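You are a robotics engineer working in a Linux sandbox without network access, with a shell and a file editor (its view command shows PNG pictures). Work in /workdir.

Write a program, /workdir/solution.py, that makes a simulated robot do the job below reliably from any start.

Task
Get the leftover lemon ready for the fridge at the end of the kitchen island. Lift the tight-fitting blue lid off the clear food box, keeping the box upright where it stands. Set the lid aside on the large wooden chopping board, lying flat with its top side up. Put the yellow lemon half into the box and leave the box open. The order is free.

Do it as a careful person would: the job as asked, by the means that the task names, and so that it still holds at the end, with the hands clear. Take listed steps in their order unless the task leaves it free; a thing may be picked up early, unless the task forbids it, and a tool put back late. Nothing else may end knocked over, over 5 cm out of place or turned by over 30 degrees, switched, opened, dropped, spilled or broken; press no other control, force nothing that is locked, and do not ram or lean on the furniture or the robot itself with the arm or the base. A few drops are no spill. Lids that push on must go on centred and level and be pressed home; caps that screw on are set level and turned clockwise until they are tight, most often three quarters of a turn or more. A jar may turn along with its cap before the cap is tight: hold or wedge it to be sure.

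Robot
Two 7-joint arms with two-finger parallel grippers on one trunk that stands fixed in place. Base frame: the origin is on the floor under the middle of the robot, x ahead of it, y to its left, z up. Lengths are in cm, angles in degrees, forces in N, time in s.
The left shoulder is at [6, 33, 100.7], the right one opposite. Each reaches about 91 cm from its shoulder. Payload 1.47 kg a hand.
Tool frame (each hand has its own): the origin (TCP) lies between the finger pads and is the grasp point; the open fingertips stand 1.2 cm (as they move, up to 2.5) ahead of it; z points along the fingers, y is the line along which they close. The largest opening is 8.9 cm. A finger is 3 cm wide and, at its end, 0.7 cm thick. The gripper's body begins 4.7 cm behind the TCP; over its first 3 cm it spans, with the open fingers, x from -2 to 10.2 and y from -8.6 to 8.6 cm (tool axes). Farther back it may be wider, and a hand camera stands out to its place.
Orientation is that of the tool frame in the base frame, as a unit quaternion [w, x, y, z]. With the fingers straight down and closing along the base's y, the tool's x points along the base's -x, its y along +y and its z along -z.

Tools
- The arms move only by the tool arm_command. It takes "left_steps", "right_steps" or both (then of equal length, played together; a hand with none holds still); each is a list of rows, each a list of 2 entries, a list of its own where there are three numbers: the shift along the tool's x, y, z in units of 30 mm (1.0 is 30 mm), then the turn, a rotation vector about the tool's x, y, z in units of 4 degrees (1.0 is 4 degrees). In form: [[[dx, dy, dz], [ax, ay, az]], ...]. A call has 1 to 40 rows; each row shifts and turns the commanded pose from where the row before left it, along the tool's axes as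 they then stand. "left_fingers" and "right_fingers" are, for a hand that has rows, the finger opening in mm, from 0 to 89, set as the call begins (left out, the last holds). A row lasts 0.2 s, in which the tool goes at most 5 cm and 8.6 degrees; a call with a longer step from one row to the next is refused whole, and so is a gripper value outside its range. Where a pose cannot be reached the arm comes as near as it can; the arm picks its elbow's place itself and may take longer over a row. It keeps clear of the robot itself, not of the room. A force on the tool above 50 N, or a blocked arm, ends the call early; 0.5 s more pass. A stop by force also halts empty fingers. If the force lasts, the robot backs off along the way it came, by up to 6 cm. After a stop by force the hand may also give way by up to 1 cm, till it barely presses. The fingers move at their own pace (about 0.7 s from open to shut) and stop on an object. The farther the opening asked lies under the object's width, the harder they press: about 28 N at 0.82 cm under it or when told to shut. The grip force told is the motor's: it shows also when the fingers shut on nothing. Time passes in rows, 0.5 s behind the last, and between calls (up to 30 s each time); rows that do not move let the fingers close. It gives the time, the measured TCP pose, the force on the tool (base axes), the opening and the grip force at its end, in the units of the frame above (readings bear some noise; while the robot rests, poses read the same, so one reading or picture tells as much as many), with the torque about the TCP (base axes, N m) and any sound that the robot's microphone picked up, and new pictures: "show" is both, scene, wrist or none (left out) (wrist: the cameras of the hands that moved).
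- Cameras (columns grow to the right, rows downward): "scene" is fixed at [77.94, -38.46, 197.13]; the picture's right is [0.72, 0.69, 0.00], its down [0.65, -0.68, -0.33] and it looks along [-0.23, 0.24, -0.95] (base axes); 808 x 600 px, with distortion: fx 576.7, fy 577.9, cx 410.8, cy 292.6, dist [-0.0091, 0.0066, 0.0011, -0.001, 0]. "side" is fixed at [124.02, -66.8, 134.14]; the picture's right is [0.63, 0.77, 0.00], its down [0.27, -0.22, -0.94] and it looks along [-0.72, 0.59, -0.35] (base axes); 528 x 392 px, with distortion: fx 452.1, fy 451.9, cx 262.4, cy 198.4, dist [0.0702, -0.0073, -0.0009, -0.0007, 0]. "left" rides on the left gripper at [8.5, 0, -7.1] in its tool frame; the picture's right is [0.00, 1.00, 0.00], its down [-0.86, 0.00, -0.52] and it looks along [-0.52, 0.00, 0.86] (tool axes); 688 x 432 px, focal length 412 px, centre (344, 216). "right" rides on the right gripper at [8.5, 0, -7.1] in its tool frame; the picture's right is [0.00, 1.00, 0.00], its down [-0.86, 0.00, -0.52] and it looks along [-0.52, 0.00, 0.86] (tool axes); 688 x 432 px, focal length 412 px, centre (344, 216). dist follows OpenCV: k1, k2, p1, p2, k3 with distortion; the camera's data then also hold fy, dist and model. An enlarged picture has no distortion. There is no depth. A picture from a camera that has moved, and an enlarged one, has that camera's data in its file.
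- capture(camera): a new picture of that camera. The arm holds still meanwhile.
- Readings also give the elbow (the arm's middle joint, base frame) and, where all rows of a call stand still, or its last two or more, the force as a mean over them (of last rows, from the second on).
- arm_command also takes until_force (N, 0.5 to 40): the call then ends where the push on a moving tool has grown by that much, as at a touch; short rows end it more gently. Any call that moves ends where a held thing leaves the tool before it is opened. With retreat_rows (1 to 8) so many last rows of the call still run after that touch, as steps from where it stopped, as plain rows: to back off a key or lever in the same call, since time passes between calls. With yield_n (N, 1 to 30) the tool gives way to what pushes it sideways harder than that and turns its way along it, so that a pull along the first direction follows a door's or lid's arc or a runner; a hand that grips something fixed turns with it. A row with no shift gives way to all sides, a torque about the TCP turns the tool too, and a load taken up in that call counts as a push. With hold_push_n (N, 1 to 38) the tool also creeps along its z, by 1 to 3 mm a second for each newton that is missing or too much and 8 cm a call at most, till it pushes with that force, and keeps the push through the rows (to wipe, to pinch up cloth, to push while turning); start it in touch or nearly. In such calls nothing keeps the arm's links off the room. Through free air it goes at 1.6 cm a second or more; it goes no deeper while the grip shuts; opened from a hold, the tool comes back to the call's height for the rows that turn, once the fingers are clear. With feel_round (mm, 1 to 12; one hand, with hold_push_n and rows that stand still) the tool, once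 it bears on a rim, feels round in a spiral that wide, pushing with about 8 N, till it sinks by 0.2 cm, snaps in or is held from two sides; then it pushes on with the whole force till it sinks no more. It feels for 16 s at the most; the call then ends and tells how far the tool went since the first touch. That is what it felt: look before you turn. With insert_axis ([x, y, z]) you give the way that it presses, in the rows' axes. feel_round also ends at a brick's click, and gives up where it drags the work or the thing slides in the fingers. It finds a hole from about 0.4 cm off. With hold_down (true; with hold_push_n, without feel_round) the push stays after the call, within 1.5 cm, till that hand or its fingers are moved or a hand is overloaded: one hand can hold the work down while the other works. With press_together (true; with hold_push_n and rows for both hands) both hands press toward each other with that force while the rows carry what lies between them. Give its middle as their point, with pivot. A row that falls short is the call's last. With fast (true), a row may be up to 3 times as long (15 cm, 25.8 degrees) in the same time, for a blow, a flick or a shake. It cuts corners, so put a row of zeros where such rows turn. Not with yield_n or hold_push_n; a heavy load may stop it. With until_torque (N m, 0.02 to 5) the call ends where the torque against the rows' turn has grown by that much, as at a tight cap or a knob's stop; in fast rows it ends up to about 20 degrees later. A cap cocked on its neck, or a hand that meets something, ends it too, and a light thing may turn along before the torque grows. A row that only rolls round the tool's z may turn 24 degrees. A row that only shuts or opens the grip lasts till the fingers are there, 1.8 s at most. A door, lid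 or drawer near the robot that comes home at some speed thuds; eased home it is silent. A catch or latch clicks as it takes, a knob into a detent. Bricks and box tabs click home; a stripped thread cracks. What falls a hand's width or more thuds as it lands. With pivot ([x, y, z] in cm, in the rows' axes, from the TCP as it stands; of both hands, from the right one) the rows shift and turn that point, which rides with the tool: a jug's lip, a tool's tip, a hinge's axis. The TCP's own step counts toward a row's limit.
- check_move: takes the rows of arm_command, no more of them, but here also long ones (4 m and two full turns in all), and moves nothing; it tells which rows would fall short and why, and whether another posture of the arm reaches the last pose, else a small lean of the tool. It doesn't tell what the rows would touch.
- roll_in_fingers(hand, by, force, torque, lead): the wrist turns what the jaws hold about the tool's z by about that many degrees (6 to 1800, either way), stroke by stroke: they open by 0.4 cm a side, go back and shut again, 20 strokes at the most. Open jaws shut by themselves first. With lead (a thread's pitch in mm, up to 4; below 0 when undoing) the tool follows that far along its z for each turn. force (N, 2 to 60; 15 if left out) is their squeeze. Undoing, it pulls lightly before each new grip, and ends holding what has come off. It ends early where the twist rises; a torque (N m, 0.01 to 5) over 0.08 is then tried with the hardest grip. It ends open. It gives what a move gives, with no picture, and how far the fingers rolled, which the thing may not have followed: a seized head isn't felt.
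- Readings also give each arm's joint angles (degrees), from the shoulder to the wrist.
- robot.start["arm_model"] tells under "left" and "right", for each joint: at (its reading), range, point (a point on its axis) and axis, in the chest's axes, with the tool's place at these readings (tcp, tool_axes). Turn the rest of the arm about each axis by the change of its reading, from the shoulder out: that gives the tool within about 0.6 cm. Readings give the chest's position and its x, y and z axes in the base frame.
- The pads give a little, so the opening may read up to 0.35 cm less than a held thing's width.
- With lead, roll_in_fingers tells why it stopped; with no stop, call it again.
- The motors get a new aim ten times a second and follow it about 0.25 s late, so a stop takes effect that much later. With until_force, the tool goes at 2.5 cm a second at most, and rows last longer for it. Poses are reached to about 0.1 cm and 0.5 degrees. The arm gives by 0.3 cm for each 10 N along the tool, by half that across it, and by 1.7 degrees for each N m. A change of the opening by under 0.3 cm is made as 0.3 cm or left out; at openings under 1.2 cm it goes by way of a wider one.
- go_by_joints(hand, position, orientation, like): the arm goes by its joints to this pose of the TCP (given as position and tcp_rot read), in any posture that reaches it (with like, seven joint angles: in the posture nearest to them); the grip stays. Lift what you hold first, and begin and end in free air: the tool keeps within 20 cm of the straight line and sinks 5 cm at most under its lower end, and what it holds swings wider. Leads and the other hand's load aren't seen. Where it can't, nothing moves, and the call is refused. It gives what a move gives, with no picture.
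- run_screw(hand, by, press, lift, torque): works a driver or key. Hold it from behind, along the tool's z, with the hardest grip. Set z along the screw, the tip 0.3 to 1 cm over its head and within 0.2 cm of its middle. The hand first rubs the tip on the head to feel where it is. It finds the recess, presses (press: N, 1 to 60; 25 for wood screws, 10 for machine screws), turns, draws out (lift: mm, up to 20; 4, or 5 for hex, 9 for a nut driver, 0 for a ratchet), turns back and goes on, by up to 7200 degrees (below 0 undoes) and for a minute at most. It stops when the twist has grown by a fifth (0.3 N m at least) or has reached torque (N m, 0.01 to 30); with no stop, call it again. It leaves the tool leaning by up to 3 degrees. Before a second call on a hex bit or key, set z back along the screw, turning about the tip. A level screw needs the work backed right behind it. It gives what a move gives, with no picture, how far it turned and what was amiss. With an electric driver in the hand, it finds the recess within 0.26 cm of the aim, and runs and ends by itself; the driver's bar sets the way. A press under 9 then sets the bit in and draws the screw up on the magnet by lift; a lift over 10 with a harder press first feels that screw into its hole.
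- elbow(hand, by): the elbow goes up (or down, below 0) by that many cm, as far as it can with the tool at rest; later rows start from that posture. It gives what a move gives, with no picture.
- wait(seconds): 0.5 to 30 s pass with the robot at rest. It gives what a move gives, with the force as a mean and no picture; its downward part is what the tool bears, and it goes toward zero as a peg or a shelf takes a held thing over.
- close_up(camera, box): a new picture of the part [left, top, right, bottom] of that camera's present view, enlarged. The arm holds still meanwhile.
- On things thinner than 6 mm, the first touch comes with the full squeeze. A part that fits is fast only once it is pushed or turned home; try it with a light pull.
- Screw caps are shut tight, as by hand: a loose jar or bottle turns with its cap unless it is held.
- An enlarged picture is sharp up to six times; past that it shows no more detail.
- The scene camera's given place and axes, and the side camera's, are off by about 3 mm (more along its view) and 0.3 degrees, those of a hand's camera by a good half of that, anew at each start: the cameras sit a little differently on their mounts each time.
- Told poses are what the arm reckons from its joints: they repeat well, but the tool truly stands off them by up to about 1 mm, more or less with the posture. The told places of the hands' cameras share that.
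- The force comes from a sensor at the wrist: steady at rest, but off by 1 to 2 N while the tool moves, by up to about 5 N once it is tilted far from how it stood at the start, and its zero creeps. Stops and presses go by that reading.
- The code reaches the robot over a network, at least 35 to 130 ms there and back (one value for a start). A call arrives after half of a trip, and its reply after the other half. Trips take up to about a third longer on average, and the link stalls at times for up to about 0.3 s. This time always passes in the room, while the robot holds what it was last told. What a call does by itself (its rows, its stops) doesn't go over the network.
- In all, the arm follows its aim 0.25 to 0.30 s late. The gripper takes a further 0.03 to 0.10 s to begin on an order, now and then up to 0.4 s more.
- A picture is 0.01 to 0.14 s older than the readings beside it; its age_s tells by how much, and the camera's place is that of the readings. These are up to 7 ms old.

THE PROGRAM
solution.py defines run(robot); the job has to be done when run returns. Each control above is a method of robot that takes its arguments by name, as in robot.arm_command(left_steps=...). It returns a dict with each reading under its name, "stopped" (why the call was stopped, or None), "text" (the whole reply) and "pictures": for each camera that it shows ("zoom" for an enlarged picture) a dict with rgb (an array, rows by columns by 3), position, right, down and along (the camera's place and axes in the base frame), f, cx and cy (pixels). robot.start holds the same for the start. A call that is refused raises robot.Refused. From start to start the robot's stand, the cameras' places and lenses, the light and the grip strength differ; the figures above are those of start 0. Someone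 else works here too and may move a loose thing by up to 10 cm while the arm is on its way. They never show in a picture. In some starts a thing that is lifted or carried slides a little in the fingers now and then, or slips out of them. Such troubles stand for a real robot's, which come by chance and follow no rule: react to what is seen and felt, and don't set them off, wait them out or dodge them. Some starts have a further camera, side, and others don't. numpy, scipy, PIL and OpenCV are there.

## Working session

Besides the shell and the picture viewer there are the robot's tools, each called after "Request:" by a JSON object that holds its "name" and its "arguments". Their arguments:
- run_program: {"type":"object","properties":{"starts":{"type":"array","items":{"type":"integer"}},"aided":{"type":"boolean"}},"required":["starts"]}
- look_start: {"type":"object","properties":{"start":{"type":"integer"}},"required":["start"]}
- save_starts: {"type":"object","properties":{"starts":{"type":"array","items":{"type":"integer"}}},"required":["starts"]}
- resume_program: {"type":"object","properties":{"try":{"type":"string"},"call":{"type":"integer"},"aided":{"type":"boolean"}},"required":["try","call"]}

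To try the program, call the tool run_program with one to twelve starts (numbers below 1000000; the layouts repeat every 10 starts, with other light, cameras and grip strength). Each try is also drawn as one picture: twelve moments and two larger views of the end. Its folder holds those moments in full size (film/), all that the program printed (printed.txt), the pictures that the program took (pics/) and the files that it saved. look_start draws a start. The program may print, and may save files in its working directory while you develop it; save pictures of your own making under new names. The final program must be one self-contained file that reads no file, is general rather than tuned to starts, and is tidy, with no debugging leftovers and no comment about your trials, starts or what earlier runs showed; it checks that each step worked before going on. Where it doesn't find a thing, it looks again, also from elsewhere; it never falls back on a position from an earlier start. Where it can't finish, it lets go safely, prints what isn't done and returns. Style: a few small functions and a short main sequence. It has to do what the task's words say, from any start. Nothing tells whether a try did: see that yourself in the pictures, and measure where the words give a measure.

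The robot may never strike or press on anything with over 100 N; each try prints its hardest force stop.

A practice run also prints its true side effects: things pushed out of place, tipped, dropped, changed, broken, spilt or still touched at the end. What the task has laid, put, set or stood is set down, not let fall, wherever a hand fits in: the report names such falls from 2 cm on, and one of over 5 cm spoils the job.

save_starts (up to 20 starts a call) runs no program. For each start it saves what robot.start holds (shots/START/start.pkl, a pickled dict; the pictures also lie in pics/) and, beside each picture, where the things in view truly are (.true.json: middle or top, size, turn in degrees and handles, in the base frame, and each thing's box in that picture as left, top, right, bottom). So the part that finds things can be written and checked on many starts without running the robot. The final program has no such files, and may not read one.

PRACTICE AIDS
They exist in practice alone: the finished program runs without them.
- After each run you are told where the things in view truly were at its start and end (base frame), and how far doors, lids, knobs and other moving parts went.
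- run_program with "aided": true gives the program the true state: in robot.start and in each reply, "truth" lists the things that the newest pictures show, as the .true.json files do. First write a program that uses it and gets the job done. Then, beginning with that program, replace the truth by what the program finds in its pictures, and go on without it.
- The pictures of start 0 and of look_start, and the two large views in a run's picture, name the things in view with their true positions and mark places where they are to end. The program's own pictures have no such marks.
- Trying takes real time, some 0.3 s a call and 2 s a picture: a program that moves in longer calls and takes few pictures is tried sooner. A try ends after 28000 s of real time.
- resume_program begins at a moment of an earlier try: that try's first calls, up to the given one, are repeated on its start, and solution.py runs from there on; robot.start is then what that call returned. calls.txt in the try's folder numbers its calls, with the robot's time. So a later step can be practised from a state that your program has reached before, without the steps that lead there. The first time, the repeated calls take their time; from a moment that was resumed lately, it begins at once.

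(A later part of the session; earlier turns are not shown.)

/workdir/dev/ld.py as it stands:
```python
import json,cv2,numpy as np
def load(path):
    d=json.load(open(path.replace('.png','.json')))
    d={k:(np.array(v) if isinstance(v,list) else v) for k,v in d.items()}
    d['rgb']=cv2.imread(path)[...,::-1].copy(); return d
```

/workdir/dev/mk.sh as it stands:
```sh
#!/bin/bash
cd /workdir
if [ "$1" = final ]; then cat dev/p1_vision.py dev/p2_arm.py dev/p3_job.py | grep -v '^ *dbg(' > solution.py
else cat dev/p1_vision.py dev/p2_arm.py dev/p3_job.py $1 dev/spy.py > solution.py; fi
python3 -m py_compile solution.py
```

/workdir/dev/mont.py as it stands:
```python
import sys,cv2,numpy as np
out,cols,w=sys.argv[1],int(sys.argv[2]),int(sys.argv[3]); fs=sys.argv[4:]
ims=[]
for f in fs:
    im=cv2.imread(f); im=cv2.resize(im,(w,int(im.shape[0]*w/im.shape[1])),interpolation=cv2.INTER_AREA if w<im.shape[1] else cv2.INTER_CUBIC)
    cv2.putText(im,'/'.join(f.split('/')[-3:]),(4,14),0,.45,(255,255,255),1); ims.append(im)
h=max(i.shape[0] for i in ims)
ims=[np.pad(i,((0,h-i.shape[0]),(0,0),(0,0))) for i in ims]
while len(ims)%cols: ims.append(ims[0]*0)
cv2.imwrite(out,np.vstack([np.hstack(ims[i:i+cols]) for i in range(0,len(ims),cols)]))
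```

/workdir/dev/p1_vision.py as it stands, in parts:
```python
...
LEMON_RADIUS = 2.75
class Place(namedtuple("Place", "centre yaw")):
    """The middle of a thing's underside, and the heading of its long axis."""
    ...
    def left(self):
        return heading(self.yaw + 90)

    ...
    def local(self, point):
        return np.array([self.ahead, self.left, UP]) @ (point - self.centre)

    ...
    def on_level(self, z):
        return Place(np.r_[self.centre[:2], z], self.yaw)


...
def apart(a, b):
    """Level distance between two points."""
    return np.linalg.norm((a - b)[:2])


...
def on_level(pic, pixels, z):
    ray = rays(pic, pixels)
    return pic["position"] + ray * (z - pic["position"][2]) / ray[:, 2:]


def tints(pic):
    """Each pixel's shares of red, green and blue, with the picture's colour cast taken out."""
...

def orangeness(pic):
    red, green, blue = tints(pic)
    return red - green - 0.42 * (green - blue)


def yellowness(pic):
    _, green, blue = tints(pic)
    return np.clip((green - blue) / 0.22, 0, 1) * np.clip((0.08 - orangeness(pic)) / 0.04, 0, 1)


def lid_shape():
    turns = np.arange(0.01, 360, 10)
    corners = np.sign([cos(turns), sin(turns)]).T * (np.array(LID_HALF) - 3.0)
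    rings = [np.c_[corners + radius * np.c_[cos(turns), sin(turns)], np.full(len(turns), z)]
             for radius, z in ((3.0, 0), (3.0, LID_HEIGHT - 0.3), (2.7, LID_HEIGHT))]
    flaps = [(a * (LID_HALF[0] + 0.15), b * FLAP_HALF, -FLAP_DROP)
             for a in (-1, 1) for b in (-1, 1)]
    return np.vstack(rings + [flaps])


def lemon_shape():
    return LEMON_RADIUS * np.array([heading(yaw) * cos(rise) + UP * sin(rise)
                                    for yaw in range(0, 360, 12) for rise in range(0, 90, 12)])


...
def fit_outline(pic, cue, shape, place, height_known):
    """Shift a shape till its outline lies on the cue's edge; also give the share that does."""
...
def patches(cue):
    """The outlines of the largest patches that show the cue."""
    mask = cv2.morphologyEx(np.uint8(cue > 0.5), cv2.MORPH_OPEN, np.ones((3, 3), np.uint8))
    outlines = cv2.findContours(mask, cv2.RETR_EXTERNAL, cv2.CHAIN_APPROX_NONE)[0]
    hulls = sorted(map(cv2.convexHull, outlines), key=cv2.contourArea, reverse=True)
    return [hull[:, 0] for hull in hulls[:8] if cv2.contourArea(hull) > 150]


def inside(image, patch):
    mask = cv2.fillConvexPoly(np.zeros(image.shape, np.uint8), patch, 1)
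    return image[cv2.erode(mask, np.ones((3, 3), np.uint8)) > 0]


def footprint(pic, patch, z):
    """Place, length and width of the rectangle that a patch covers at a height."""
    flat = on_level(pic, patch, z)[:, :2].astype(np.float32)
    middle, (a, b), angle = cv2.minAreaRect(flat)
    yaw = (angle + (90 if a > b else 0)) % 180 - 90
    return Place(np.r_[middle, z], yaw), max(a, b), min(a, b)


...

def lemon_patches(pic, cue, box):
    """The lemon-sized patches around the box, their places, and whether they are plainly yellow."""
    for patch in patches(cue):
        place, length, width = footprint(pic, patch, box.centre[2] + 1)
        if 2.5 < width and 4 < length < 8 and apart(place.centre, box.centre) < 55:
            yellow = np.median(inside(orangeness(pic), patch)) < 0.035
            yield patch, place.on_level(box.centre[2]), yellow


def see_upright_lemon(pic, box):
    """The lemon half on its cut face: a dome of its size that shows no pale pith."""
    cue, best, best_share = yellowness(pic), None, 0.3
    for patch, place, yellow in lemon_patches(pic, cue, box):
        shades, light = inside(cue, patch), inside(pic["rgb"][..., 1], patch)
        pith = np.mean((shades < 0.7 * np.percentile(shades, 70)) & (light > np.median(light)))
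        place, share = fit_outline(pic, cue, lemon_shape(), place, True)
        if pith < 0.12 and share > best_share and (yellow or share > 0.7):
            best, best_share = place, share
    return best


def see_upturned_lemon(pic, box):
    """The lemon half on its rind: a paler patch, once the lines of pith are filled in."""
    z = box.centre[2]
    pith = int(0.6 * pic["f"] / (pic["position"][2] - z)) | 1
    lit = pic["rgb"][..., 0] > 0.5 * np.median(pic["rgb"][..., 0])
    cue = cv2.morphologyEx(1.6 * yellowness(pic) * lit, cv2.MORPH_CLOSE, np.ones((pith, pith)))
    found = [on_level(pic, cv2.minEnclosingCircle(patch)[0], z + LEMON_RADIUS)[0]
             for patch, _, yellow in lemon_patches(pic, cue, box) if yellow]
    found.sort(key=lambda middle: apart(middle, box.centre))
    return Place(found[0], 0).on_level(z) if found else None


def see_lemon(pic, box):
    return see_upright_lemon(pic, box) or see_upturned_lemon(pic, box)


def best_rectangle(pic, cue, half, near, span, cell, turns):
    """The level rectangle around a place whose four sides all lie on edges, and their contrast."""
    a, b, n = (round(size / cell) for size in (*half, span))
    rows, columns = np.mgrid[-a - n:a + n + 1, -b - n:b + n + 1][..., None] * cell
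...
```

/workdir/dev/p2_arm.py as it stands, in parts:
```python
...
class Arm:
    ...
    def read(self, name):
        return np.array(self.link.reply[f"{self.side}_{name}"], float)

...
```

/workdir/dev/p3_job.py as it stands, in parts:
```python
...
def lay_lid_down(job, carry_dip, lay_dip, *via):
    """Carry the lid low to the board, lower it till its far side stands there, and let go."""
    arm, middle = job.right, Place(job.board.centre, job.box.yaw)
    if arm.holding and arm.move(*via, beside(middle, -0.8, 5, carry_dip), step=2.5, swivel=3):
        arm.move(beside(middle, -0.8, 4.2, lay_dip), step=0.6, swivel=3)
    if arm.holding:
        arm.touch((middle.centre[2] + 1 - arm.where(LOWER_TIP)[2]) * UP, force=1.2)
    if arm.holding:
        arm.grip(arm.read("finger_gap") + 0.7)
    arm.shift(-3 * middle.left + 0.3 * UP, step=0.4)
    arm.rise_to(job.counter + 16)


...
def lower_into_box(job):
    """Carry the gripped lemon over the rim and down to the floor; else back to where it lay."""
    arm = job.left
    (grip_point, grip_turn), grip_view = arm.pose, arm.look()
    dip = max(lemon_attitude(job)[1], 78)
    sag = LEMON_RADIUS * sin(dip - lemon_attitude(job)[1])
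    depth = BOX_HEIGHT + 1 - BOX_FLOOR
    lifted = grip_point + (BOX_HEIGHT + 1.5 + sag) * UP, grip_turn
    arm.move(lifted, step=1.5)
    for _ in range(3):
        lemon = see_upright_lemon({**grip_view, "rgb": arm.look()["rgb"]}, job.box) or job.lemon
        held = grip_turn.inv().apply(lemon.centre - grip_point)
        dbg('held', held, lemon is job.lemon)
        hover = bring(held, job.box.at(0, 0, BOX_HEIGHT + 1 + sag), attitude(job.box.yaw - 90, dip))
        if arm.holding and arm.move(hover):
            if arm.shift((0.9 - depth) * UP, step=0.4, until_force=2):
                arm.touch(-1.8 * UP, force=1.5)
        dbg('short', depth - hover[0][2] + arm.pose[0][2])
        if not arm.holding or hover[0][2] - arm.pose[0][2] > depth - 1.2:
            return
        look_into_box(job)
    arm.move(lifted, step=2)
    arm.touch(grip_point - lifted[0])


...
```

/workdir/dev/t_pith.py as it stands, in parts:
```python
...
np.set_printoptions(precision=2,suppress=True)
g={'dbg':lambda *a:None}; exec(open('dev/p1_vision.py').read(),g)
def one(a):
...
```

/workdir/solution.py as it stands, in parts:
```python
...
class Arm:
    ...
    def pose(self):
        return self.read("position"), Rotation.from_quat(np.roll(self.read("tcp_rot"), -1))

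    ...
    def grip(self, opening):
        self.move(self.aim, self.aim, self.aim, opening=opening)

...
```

View /tmp/m.png

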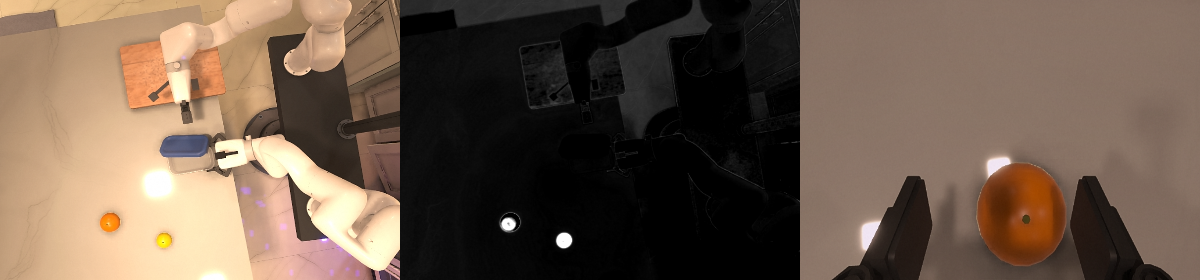

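```bash
cd /workdir && cp dev/p1_vision.py dev/p1_old.py && python3 - <<'EOF'
p='dev/p1_vision.py'; s=open(p).read()
a=s.index('def orangeness'); b=s.index('def lid_shape')
s=s[:a]+'''def yellowness(pic):
    _, green, blue = tints(pic)
    return np.clip((green - blue) / 0.22, 0, 1)


'''+s[b:]
a=s.index('def lemon_patches'); b=s.index('def see_lemon')
s=s[:a]+'''def lemon_patches(pic, cue, box):
    """The lemon-sized patches around the box that are yellow, not orange; the yellowest first."""
    red, green, blue = tints(pic)
    orangeness, found = red - green - 0.42 * (green - blue), []
    for patch in patches(cue):
        place, length, width = footprint(pic, patch, box.centre[2] + 1)
        fits = 2.5 < width and 4 < length < 8 and apart(place.centre, box.centre) < 55
        hue = np.median(inside(orangeness, patch))
        dbg('hue', fits, box.local(place.centre), hue, np.median(inside(cue, patch)))
        if fits and hue < 0.045 and np.median(inside(cue, patch)) > 0.6:
            found.append((hue, patch))
    return [patch for _, patch in sorted(found, key=lambda pair: pair[0])]


def see_upright_lemon(pic, box):
    """The lemon half on its cut face: a dome of its size that shows no pale pith."""
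    cue, z = yellowness(pic), box.centre[2]
    for patch in lemon_patches(pic, cue, box):
        shades, light = inside(cue, patch), inside(pic["rgb"][..., 1], patch)
        pith = np.mean((shades < 0.7 * np.percentile(shades, 70)) & (light > np.median(light)))
        place = footprint(pic, patch, z + 1)[0].on_level(z)
        place, share = fit_outline(pic, cue, lemon_shape(), place, True)
        if pith < 0.12 and share > 0.3:
            return place
    return None


def see_upturned_lemon(pic, box):
    """The lemon half on its rind: a paler patch, once the lines of pith are filled in."""
    z = box.centre[2]
    pith = int(0.6 * pic["f"] / (pic["position"][2] - z)) | 1
    lit = pic["rgb"][..., 0] > 0.5 * np.median(pic["rgb"][..., 0])
    cue = cv2.morphologyEx(1.6 * yellowness(pic) * lit, cv2.MORPH_CLOSE, np.ones((pith, pith)))
    for patch in lemon_patches(pic, cue, box):
        middle = on_level(pic, cv2.minEnclosingCircle(patch)[0], z + LEMON_RADIUS)[0]
        return Place(middle, 0).on_level(z)
    return None


'''+s[b:]
open(p,'w').write(s)
EOF
cat > dev/t_cmp.py <<'EOF'
import sys,re,glob,json,numpy as np,cv2,collections
sys.path.insert(0,'dev')
from ld import load
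from multiprocessing import Pool
import p1_vision as V, p1_old as O
np.set_printoptions(precision=2,suppress=True,legacy='1.25')
num=lambda s:[float(x) for x in re.findall(r'-?\d+\.?\d*(?:e-?\d+)?',s)]
def one(d):
    if 'shots' in d:
        t=[a for a in json.load(open(d+'/pics/000_scene.true.json'))['things'] if a['name']=='food box'][0]
        box=V.Place(np.r_[t['centre'][:2],t['foot_top_z'][0]],t['yaw']+180); P=[d+'/pics/000_scene.png']
    else:
        b=num(re.findall(r'\.\. box (.*)',open(d+'/log.txt').read())[-1]); box=V.Place(np.array(b[:3]),b[3])
        P=sorted(glob.glob(d+'/pics/*left.png'))[3:]+sorted(glob.glob(d+'/pics/*scene.png'))[3:]
    o=[]
    for f in P:
        pic=load(f); H=[]; V.dbg=lambda *a:H.append(a[2:]) if a[1] else None
        r=[]
        for M in (O,V):
            u=M.see_upright_lemon(pic,box); s=u or M.see_upturned_lemon(pic,box)
            r.append(('U' if u else 'F' if s else '-',s and box.local(s.centre)[:2]))
        o.append((f[5:],pic['position'][2]-box.centre[2],r,H))
    return o
R=sum(Pool(4).map(one,glob.glob('runs/02[4-8]_*')+glob.glob('runs/03*')+glob.glob('shots/*')),[])
print(len(R),collections.Counter(r[2][0][0]+r[2][1][0] for r in R))
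n=0
for f,h,(a,b),H in R:
    if (a[0]!=b[0] or (a[0]!='-' and np.linalg.norm(a[1]-b[1])>.4)) and (h>13 or 'U' in a[0]+b[0]):
        n+=1
        if n<25: print(f,round(h),*a,*b)
print(n)
for cam in ('scene','left'):
    H=[h for r in R for h in r[3] if cam in r[0] and h[2]>.6]
    print(cam,'lemon',np.sort([h[1] for h in H if 3<h[0][0]<26 and 15<h[0][1]<40])[::-1][[0,2,5,10,20,40]].round(3).tolist(),'orange',np.sort([h[1] for h in H if h[0][0]>29 and 10<h[0][1]<26])[:12:2].round(3).tolist())
EOF
time python3 dev/t_cmp.py
```

```text
1455 Counter({'UU': 782, 'FF': 359, '--': 301, 'F-': 9, 'UF': 3, '-U': 1})
026_start39/pics/058_left.png 32 F [-19.1   -5.97] - None
026_start30/pics/085_scene.png 111 U [4.08 8.32] F [4.64 7.97]
025_start23/pics/112_left.png 17 - None U [-2.1  22.28]
026_start25/pics/154_left.png 17 F [2.59 9.8 ] - None
026_start25/pics/180_left.png 17 F [1.59 9.81] - None
026_start25/pics/118_scene.png 112 U [ 5.63 10.91] F [ 5.24 10.  ]
026_start25/pics/174_scene.png 112 U [ 2.29 11.17] F [ 1.84 10.17]
026_start33/pics/093_left.png 17 F [ 1.94 10.09] - None
030_start131/pics/059_left.png 32 F [-16.35  -7.41] - None
031_start40/pics/077_left.png 32 F [-17.75  -7.43] - None
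031_start49/pics/047_scene.png 113 U [34.39 19.42] U [15.69 29.03]
031_start49/pics/063_scene.png 113 U [34.37 19.4 ] U [15.69 29.03]
031_start49/pics/090_scene.png 113 U [34.35 19.4 ] U [15.69 29.03]
031_start49/pics/106_scene.png 113 U [34.37 19.4 ] U [15.69 29.03]
031_start49/pics/131_scene.png 113 U [34.37 19.41] U [15.69 29.03]
031_start49/pics/152_scene.png 113 U [34.33 19.37] U [15.69 29.03]
031_start49/pics/163_scene.png 113 U [34.38 19.4 ] U [15.69 29.03]
032_start44/pics/107_left.png 17 F [ 6.16 20.42] - None
18
scene lemon [-0.010999999940395355, -0.013000000268220901, -0.014999999664723873, -0.01600000075995922, -0.02199999988079071, -0.03200000151991844] orange [0.0430000014603138, 0.05299999937415123, 0.05400000140070915, 0.05400000140070915, 0.054999999701976776, 0.0560000017285347]
left lemon [0.017000000923871994, 0.01600000075995922, 0.014000000432133675, 0.012000000104308128, 0.00800000037997961, -0.003000000026077032] orange [0.1120000034570694, 0.14300000667572021, 0.15600000321865082, 0.1589999943971634, 0.1599999964237213, 0.16099999845027924]
real	1m35.470s
user	2m49.591s
sys	0m17.689s
```

```bash
cd /workdir && python3 - <<'EOF'
p='dev/p1_vision.py'; s=open(p).read()
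s=s.replace('''    orangeness, found = red - green - 0.42 * (green - blue), []
''','''    orangeness, found = red - green - 0.42 * (green - blue), []
    in_hands_shadow = pic["position"][2] < box.centre[2] + 25
''').replace('''        if fits and hue < 0.045 and np.median(inside(cue, patch)) > 0.6:
''','''        if fits and hue < 0.04 and (in_hands_shadow or np.median(inside(cue, patch)) > 0.6):
''')
open(p,'w').write(s)
p='dev/p3_job.py'; s=open(p).read()
s=s.replace('''        arm.grip(arm.read("finger_gap") + 0.7)
''','''        arm.grip(arm.read("finger_gap") + 0.7)
    else:
        print("The lid slipped out of the fingers.")
''')
s=s.replace('''        if not arm.holding or hover[0][2] - arm.pose[0][2] > depth - 1.2:
            return
''','''        if not arm.holding:
            print("The lemon slipped out of the fingers.")
            return
        if hover[0][2] - arm.pose[0][2] > depth - 1.2:
            return
''')
s=s.replace('''        lemon = see_upright_lemon({**grip_view''','''        # Read as if taken at the grip, a new picture tells where the lemon sits in the hand.
        lemon = see_upright_lemon({**grip_view''')
open(p,'w').write(s)
EOF
python3 dev/t_cmp.py | grep -v "start49" | head -9; sed -i "/dbg('hue'/d" dev/p1_vision.py; dev/mk.sh final; awk 'length>100' solution.py; md5sum solution.py
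```

```text
1455 Counter({'UU': 782, 'FF': 365, '--': 301, 'F-': 3, 'UF': 3, '-U': 1})
026_start39/pics/058_left.png 32 F [-19.1   -5.97] - None
026_start30/pics/085_scene.png 111 U [4.08 8.32] F [4.64 7.97]
025_start23/pics/112_left.png 17 - None U [-2.1  22.28]
026_start25/pics/118_scene.png 112 U [ 5.63 10.91] F [ 5.24 10.  ]
026_start25/pics/174_scene.png 112 U [ 2.29 11.17] F [ 1.84 10.17]
030_start131/pics/059_left.png 32 F [-16.35  -7.41] - None
031_start40/pics/077_left.png 32 F [-17.75  -7.43] - None
14
09627fc09eafb94a374f2ca67c53d3f4  solution.py
```

Request:
{"name": "run_program", "arguments": {"starts": [1000,1001,1002,1003,1004,1005,1006,1007,1008,1009,1010,1011]}}

```text
start 1000: the program ran to its end; ended at 114 s after 69 calls; force stops 0; side effects: none; picture: runs/033_start1000/film.png
truly, at the start (base frame, cm): food box middle [56.8, -0.9, 94.3], turned 177.0 degrees; lid middle [56.8, -0.9, 97.2], turned 177.0 degrees; wooden board middle [55.9, -36.9, 92.3], turned 177.0 degrees; lemon half middle [73.2, 26.3, 92.7], turned 87.0 degrees
truly, at the end (base frame, cm): food box middle [56.9, -0.8, 94.3], turned 177.0 degrees; lid middle [55.3, -37.4, 95.3], turned 177.0 degrees; wooden board middle [55.9, -36.9, 92.3], turned 177.0 degrees; lemon half middle [56.6, -1.0, 93.1], turned -1.0 degrees; orange half middle [90.7, 15.3, 93.1], turned 87.0 degrees
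Done: the lid lies on the board and the lemon is in the open box.

start 1001: the program ran to its end; ended at 113 s after 74 calls; force stops 0; side effects: none; picture: runs/033_start1001/film.png
truly, at the start (base frame, cm): food box middle [56.9, 10.4, 94.7], turned -177.0 degrees; lid middle [56.9, 10.4, 97.7], turned -177.0 degrees; wooden board middle [60.1, -25.5, 92.8], turned -177.0 degrees; lemon half middle [70.2, 39.2, 93.2], turned 93.0 degrees
truly, at the end (base frame, cm): food box middle [57.1, 10.3, 94.8], turned -176.0 degrees; lid middle [60.4, -24.8, 95.8], turned -177.0 degrees; wooden board middle [60.1, -25.5, 92.8], turned -177.0 degrees; lemon half middle [57.3, 10.4, 93.6], turned 2.0 degrees; orange half middle [88.8, 30.3, 93.6], turned 93.0 degrees
truly, parts that move: island towel cabinet top drawer slides from 0 (shut) to 408 (open) mm: 28.9 at the start, 28.9 to 28.9 on the way, 28.9 at the end
Done: the lid lies on the board and the lemon is in the open box.

start 1002: the program ran to its end; ended at 118 s after 79 calls; force stops 0; side effects: none; picture: runs/033_start1002/film.png
truly, at the start (base frame, cm): food box middle [57.7, 6.3, 94.4], turned -178.0 degrees; lid middle [57.7, 6.3, 97.3], turned -178.0 degrees; wooden board middle [60.0, -29.6, 92.5], turned -178.0 degrees; lemon half middle [71.7, 34.8, 92.8], turned 92.0 degrees
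truly, at the end (base frame, cm): food box middle [57.9, 6.4, 94.4], turned -178.0 degrees; lid middle [60.0, -29.5, 95.4], turned -178.0 degrees; wooden board middle [60.0, -29.6, 92.5], turned -178.0 degrees; lemon half middle [57.9, 6.3, 93.2], turned 7.0 degrees; orange half middle [90.1, 25.5, 93.2], turned 92.0 degrees
Done: the lid lies on the board and the lemon is in the open box.

start 1003: the program ran to its end; ended at 116 s after 72 calls; force stops 0; side effects: none; picture: runs/033_start1003/film.png
truly, at the start (base frame, cm): food box middle [58.3, 12.7, 94.6], turned -176.0 degrees; lid middle [58.3, 12.7, 97.5], turned -176.0 degrees; wooden board middle [61.8, -23.1, 92.7], turned -176.0 degrees; lemon half middle [71.3, 41.7, 93.0], turned 94.0 degrees
truly, at the end (base frame, cm): food box middle [58.4, 12.7, 94.6], turned -176.0 degrees; lid middle [59.8, -23.4, 95.6], turned -176.0 degrees; wooden board middle [61.8, -23.1, 92.7], turned -176.0 degrees; lemon half middle [58.6, 13.0, 93.4], turned 1.0 degrees; orange half middle [89.9, 33.0, 93.4], turned 94.0 degrees
Done: the lid lies on the board and the lemon is in the open box.

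start 1004: the program ran to its end; ended at 113 s after 73 calls; force stops 0; side effects: none; picture: runs/033_start1004/film.png
truly, at the start (base frame, cm): food box middle [61.0, 10.9, 94.8], turned -175.0 degrees; lid middle [61.0, 10.9, 97.7], turned -175.0 degrees; wooden board middle [65.3, -24.8, 92.9], turned -175.0 degrees; lemon half middle [73.5, 40.2, 93.3], turned 95.0 degrees
truly, at the end (base frame, cm): food box middle [61.3, 10.9, 94.8], turned -174.0 degrees; lid middle [64.6, -25.7, 95.8], turned -175.0 degrees; wooden board middle [65.3, -24.8, 92.9], turned -175.0 degrees; lemon half middle [61.4, 10.9, 93.7], turned 3.0 degrees; orange half middle [92.3, 31.8, 93.7], turned 95.0 degrees
Done: the lid lies on the board and the lemon is in the open box.

start 1005: the program ran to its end; ended at 142 s after 95 calls; force stops 0; side effects: none; picture: runs/033_start1005/film.png
truly, at the start (base frame, cm): food box middle [59.9, 12.2, 93.6], turned -176.0 degrees; lid middle [59.9, 12.2, 96.6], turned -176.0 degrees; wooden board middle [63.7, -23.6, 91.7], turned -176.0 degrees; lemon half middle [72.7, 41.3, 92.1], turned 94.0 degrees
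truly, at the end (base frame, cm): food box middle [60.1, 11.9, 93.7], turned -176.0 degrees; lid middle [64.5, -24.3, 94.7], turned -176.0 degrees; wooden board middle [63.7, -23.6, 91.7], turned -176.0 degrees; lemon half middle [60.0, 12.1, 92.5], turned 4.0 degrees; orange half middle [91.5, 32.7, 92.5], turned 94.0 degrees
The lemon slipped out of the fingers.
Done: the lid lies on the board and the lemon is in the open box.

start 1006: the program ran to its end; ended at 133 s after 85 calls; force stops 0; side effects: none; picture: runs/033_start1006/film.png
truly, at the start (base frame, cm): food box middle [57.6, 3.1, 95.1], turned 177.0 degrees; lid middle [57.6, 3.1, 98.0], turned 177.0 degrees; wooden board middle [56.9, -32.9, 93.2], turned 177.0 degrees; lemon half middle [73.9, 30.4, 93.5], turned 87.0 degrees
truly, at the end (base frame, cm): food box middle [57.8, 3.1, 95.1], turned 178.0 degrees; lid middle [56.3, -33.2, 96.1], turned 177.0 degrees; wooden board middle [56.9, -32.9, 93.2], turned 177.0 degrees; lemon half middle [57.8, 3.0, 93.9], turned -3.0 degrees; orange half middle [91.4, 19.5, 93.9], turned 87.0 degrees
Done: the lid lies on the board and the lemon is in the open box.

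start 1007: the program ran to its end; ended at 112 s after 72 calls; force stops 0; side effects: none; picture: runs/033_start1007/film.png
truly, at the start (base frame, cm): food box middle [52.6, 2.4, 94.4], turned 177.0 degrees; lid middle [52.6, 2.4, 97.3], turned 177.0 degrees; wooden board middle [51.5, -33.6, 92.5], turned 177.0 degrees; lemon half middle [69.3, 29.4, 92.8], turned 87.0 degrees
truly, at the end (base frame, cm): food box middle [52.8, 2.3, 94.4], turned 177.0 degrees; lid middle [51.3, -34.2, 95.4], turned 176.0 degrees; wooden board middle [51.5, -33.6, 92.5], turned 177.0 degrees; lemon half middle [52.6, 2.0, 93.3], turned -3.0 degrees; orange half middle [86.6, 18.4, 93.2], turned 87.0 degrees
truly, parts that move: island towel cabinet top drawer slides from 0 (shut) to 408 (open) mm: 58.4 at the start, 58.4 to 58.4 on the way, 58.4 at the end
Done: the lid lies on the board and the lemon is in the open box.

start 1008: the program ran to its end; ended at 126 s after 76 calls; force stops 0; side effects: none; picture: runs/033_start1008/film.png
truly, at the start (base frame, cm): food box middle [61.8, 8.4, 94.0], turned -179.0 degrees; lid middle [61.8, 8.4, 96.9], turned -179.0 degrees; wooden board middle [63.2, -27.5, 92.1], turned -179.0 degrees; lemon half middle [76.4, 36.6, 92.4], turned 91.0 degrees
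truly, at the end (base frame, cm): food box middle [62.0, 8.4, 94.0], turned -179.0 degrees; lid middle [62.5, -26.7, 95.0], turned -179.0 degrees; wooden board middle [63.2, -27.5, 92.1], turned -179.0 degrees; lemon half middle [62.1, 8.2, 92.8], turned -5.0 degrees; orange half middle [94.6, 26.8, 92.8], turned 91.0 degrees
Done: the lid lies on the board and the lemon is in the open box.

start 1009: the program ran to its end; ended at 113 s after 72 calls; force stops 0; side effects: none; picture: runs/033_start1009/film.png
truly, at the start (base frame, cm): food box middle [56.3, 5.6, 93.6], turned -177.0 degrees; lid middle [56.3, 5.6, 96.5], turned -177.0 degrees; wooden board middle [59.1, -30.3, 91.7], turned -177.0 degrees; lemon half middle [69.9, 34.3, 92.0], turned 93.0 degrees
truly, at the end (base frame, cm): food box middle [56.6, 5.6, 93.6], turned -177.0 degrees; lid middle [59.1, -30.5, 94.6], turned -178.0 degrees; wooden board middle [59.1, -30.3, 91.7], turned -177.0 degrees; lemon half middle [56.5, 5.8, 92.4], turned 5.0 degrees; orange half middle [88.3, 25.3, 92.4], turned 93.0 degrees
Done: the lid lies on the board and the lemon is in the open box.

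start 1010: the program ran to its end; ended at 116 s after 73 calls; force stops 0; side effects: none; picture: runs/033_start1010/film.png
truly, at the start (base frame, cm): food box middle [56.8, -0.9, 94.3], turned 177.0 degrees; lid middle [56.8, -0.9, 97.2], turned 177.0 degrees; wooden board middle [55.9, -36.9, 92.3], turned 177.0 degrees; lemon half middle [73.2, 26.3, 92.7], turned 87.0 degrees
truly, at the end (base frame, cm): food box middle [57.0, -0.9, 94.3], turned 177.0 degrees; lid middle [55.6, -37.2, 95.3], turned 177.0 degrees; wooden board middle [55.9, -36.9, 92.3], turned 177.0 degrees; lemon half middle [56.9, -0.7, 93.1], turned 0.0 degrees; orange half middle [90.7, 15.3, 93.1], turned 87.0 degrees
Done: the lid lies on the board and the lemon is in the open box.

start 1011: the program ran to its end; ended at 111 s after 71 calls; force stops 0; side effects: none; picture: runs/033_start1011/film.png
truly, at the start (base frame, cm): food box middle [56.9, 10.4, 94.7], turned -177.0 degrees; lid middle [56.9, 10.4, 97.7], turned -177.0 degrees; wooden board middle [60.1, -25.5, 92.8], turned -177.0 degrees; lemon half middle [70.2, 39.2, 93.2], turned 93.0 degrees
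truly, at the end (base frame, cm): food box middle [57.1, 10.4, 94.8], turned -177.0 degrees; lid middle [60.5, -25.7, 95.8], turned -177.0 degrees; wooden board middle [60.1, -25.5, 92.8], turned -177.0 degrees; lemon half middle [57.1, 10.4, 93.6], turned 2.0 degrees; orange half middle [88.8, 30.3, 93.6], turned 93.0 degrees
Done: the lid lies on the board and the lemon is in the open box.
```

```bash
cd /workdir && for s in 1006 1008; do grep -n capture runs/033_start$s/calls.txt | awk -F: '{printf "%s | ",$2}' | sed 's/ s capture//g'; echo; done; python3 dev/mont.py /tmp/m.png 6 230 $(ls runs/033_start1006/pics/*left.png | tail -n +4) $(ls runs/033_start1008/pics/*left.png | tail -n +4)
```

```text
1 0.1 | 2 0.2 | 6 9.3 | 12 19.9 | 49 81.0 | 51 83.9 | 58 93.8 | 59 94.1 | 62 99.0 | 65 101.0 | 67 104.5 | 76 115.9 | 78 117.8 | 85 132.8 | 
1 0.1 | 2 0.4 | 6 10.0 | 12 21.0 | 37 65.8 | 39 69.1 | 46 79.8 | 47 80.3 | 50 85.5 | 53 87.9 | 56 90.5 | 58 94.2 | 67 107.8 | 69 109.8 | 76 126.1 | 
```

View /tmp/m.png

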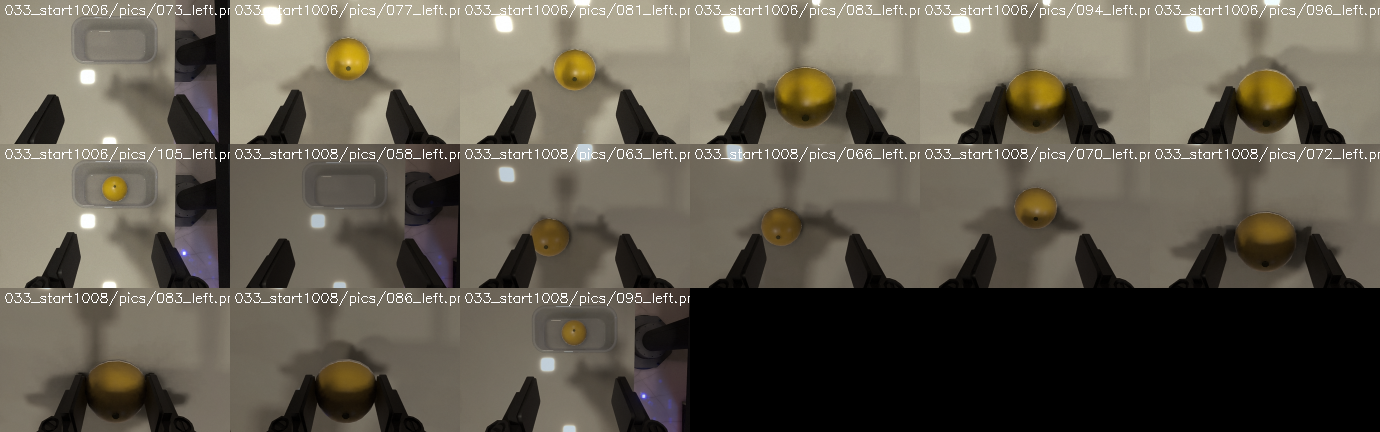

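```bash
cd /workdir && cp solution.py dev/final_033.py && dev/mk.sh
```

```text
(no output)
```

Request:
{"name": "run_program", "arguments": {"starts": [1006,142,143,144,145,146,147,148]}}

```text
start 1006: the program ran to its end; ended at 114 s after 74 calls; force stops 0; side effects: none; picture: runs/034_start1006/film.png
truly, at the start (base frame, cm): food box middle [57.6, 3.1, 95.1], turned 177.0 degrees; lid middle [57.6, 3.1, 98.0], turned 177.0 degrees; wooden board middle [56.9, -32.9, 93.2], turned 177.0 degrees; lemon half middle [73.9, 30.4, 93.5], turned 87.0 degrees
truly, at the end (base frame, cm): food box middle [57.8, 3.1, 95.1], turned 177.0 degrees; lid middle [55.9, -33.1, 96.1], turned 177.0 degrees; wooden board middle [56.9, -32.9, 93.2], turned 177.0 degrees; lemon half middle [57.7, 3.1, 93.9], turned -3.0 degrees; orange half middle [91.4, 19.5, 93.9], turned 87.0 degrees
Done: the lid lies on the board and the lemon is in the open box.

start 142: the program ran to its end; ended at 117 s after 79 calls; force stops 0; side effects: none; picture: runs/034_start142/film.png
truly, at the start (base frame, cm): food box middle [57.7, 6.3, 94.4], turned -178.0 degrees; lid middle [57.7, 6.3, 97.3], turned -178.0 degrees; wooden board middle [60.0, -29.6, 92.5], turned -178.0 degrees; lemon half middle [71.7, 34.8, 92.8], turned 92.0 degrees
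truly, at the end (base frame, cm): food box middle [58.0, 6.3, 94.4], turned -178.0 degrees; lid middle [59.9, -29.5, 95.4], turned -178.0 degrees; wooden board middle [60.0, -29.6, 92.5], turned -178.0 degrees; lemon half middle [57.6, 6.2, 93.2], turned -7.0 degrees; orange half middle [90.1, 25.5, 93.2], turned 92.0 degrees
truly, parts that move: island towel cabinet top drawer slides from 0 (shut) to 408 (open) mm: 0 at the start, 0 to 0 on the way, 0 at the end
Done: the lid lies on the board and the lemon is in the open box.

start 143: the program ran to its end; ended at 114 s after 73 calls; force stops 0; side effects: none; picture: runs/034_start143/film.png
truly, at the start (base frame, cm): food box middle [58.3, 12.7, 94.6], turned -176.0 degrees; lid middle [58.3, 12.7, 97.5], turned -176.0 degrees; wooden board middle [61.8, -23.1, 92.7], turned -176.0 degrees; lemon half middle [71.3, 41.7, 93.0], turned 94.0 degrees
truly, at the end (base frame, cm): food box middle [58.5, 12.8, 94.6], turned -176.0 degrees; lid middle [61.8, -22.9, 95.6], turned -176.0 degrees; wooden board middle [61.8, -23.1, 92.7], turned -176.0 degrees; lemon half middle [58.4, 12.7, 93.4], turned 1.0 degrees; orange half middle [89.9, 33.0, 93.4], turned 94.0 degrees
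Done: the lid lies on the board and the lemon is in the open box.

start 144: the program ran to its end; ended at 110 s after 71 calls; force stops 0; side effects: none; picture: runs/034_start144/film.png
truly, at the start (base frame, cm): food box middle [61.1, 10.9, 94.8], turned -175.0 degrees; lid middle [61.1, 10.9, 97.7], turned -175.0 degrees; wooden board middle [65.3, -24.9, 92.9], turned -175.0 degrees; lemon half middle [73.5, 40.1, 93.3], turned 95.0 degrees
truly, at the end (base frame, cm): food box middle [61.3, 10.9, 94.8], turned -175.0 degrees; lid middle [65.2, -25.1, 95.8], turned -175.0 degrees; wooden board middle [65.3, -24.9, 92.9], turned -175.0 degrees; lemon half middle [61.1, 10.9, 93.7], turned 5.0 degrees; orange half middle [92.3, 31.8, 93.7], turned 95.0 degrees
truly, parts that move: island towel cabinet top drawer slides from 0 (shut) to 408 (open) mm: 51.1 at the start, 51.1 to 51.1 on the way, 51.1 at the end
Done: the lid lies on the board and the lemon is in the open box.

start 145: the program ran to its end; ended at 114 s after 71 calls; force stops 0; side effects: none; picture: runs/034_start145/film.png
truly, at the start (base frame, cm): food box middle [59.9, 12.2, 93.6], turned -176.0 degrees; lid middle [59.9, 12.2, 96.6], turned -176.0 degrees; wooden board middle [63.7, -23.6, 91.7], turned -176.0 degrees; lemon half middle [72.7, 41.3, 92.1], turned 94.0 degrees
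truly, at the end (base frame, cm): food box middle [60.2, 12.1, 93.7], turned -175.0 degrees; lid middle [63.6, -24.0, 94.7], turned -178.0 degrees; wooden board middle [63.7, -23.6, 91.7], turned -176.0 degrees; lemon half middle [60.4, 12.6, 92.5], turned 2.0 degrees; orange half middle [91.5, 32.7, 92.5], turned 94.0 degrees
Done: the lid lies on the board and the lemon is in the open box.

start 146: the program ran to its end; ended at 115 s after 78 calls; force stops 0; side effects: none; picture: runs/034_start146/film.png
truly, at the start (base frame, cm): food box middle [57.6, 3.1, 95.1], turned 177.0 degrees; lid middle [57.6, 3.1, 98.0], turned 177.0 degrees; wooden board middle [56.9, -32.9, 93.2], turned 177.0 degrees; lemon half middle [73.9, 30.4, 93.5], turned 87.0 degrees
truly, at the end (base frame, cm): food box middle [57.8, 3.0, 95.1], turned 178.0 degrees; lid middle [57.5, -33.1, 96.1], turned 177.0 degrees; wooden board middle [56.9, -32.9, 93.2], turned 177.0 degrees; lemon half middle [57.7, 2.8, 93.9], turned 1.0 degrees; orange half middle [91.4, 19.5, 93.9], turned 87.0 degrees
Done: the lid lies on the board and the lemon is in the open box.

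start 147: the program ran to its end; ended at 112 s after 73 calls; force stops 0; side effects: none; picture: runs/034_start147/film.png
truly, at the start (base frame, cm): food box middle [52.6, 2.4, 94.4], turned 177.0 degrees; lid middle [52.6, 2.4, 97.3], turned 177.0 degrees; wooden board middle [51.5, -33.6, 92.5], turned 177.0 degrees; lemon half middle [69.3, 29.4, 92.8], turned 87.0 degrees
truly, at the end (base frame, cm): food box middle [52.9, 2.3, 94.4], turned 177.0 degrees; lid middle [51.6, -33.7, 95.4], turned 176.0 degrees; wooden board middle [51.5, -33.6, 92.5], turned 177.0 degrees; lemon half middle [52.4, 2.6, 93.3], turned -5.0 degrees; orange half middle [86.6, 18.4, 93.2], turned 87.0 degrees
truly, parts that move: island towel cabinet top drawer slides from 0 (shut) to 408 (open) mm: 58.4 at the start, 58.4 to 58.4 on the way, 58.4 at the end
Done: the lid lies on the board and the lemon is in the open box.

start 148: the program ran to its end; ended at 108 s after 69 calls; force stops 0; side effects: none; picture: runs/034_start148/film.png
truly, at the start (base frame, cm): food box middle [61.8, 8.4, 94.0], turned -179.0 degrees; lid middle [61.8, 8.4, 96.9], turned -179.0 degrees; wooden board middle [63.2, -27.5, 92.1], turned -179.0 degrees; lemon half middle [76.4, 36.6, 92.4], turned 91.0 degrees
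truly, at the end (base frame, cm): food box middle [61.9, 8.3, 94.0], turned -180.0 degrees; lid middle [63.0, -27.3, 95.0], turned -179.0 degrees; wooden board middle [63.2, -27.5, 92.1], turned -179.0 degrees; lemon half middle [63.5, 7.4, 92.9], turned 0.0 degrees; orange half middle [94.6, 26.8, 92.8], turned 91.0 degrees
The lemon slipped out of the fingers.
Done: the lid lies on the board and the lemon is in the open box.
```

```bash
cd /workdir && cp dev/final_033.py solution.py; python3 dev/rep.py 034 | cut -c1-170
```

```text
1006: w-3.79 pop lidT b0.90 l l sq13/5.21 s0.00 b0.92 Done
142: w-3.77 pop lidT b0.88 l l l sq10/5.07 s0.01 b0.90 Done
143: w-3.89 pop lidT b0.85 l sq11/5.28 s0.00 b0.88 Done
144: w-3.81 pop lidT b0.74 l sq11/5.23 s-0.01 b0.77 Done
145: w-3.83 pop lidT b0.84 l sq10/5.28 s0.01 b0.84 Done
146: w-3.82 pop lidT b0.87 l l l sq12/5.33 s-0.01 b0.85 Done
147: w-3.79 pop lidT b0.59 b0.58 l sq14/5.32 LOST#67L+9.1s s1.14 b0.59 b0.52 Done
148: w-3.66 pop lidT b0.84 l sq13/5.13 LOST#65L+5.5s s6.73 The lemon slipped out of the fingers. b0.84 Done
```

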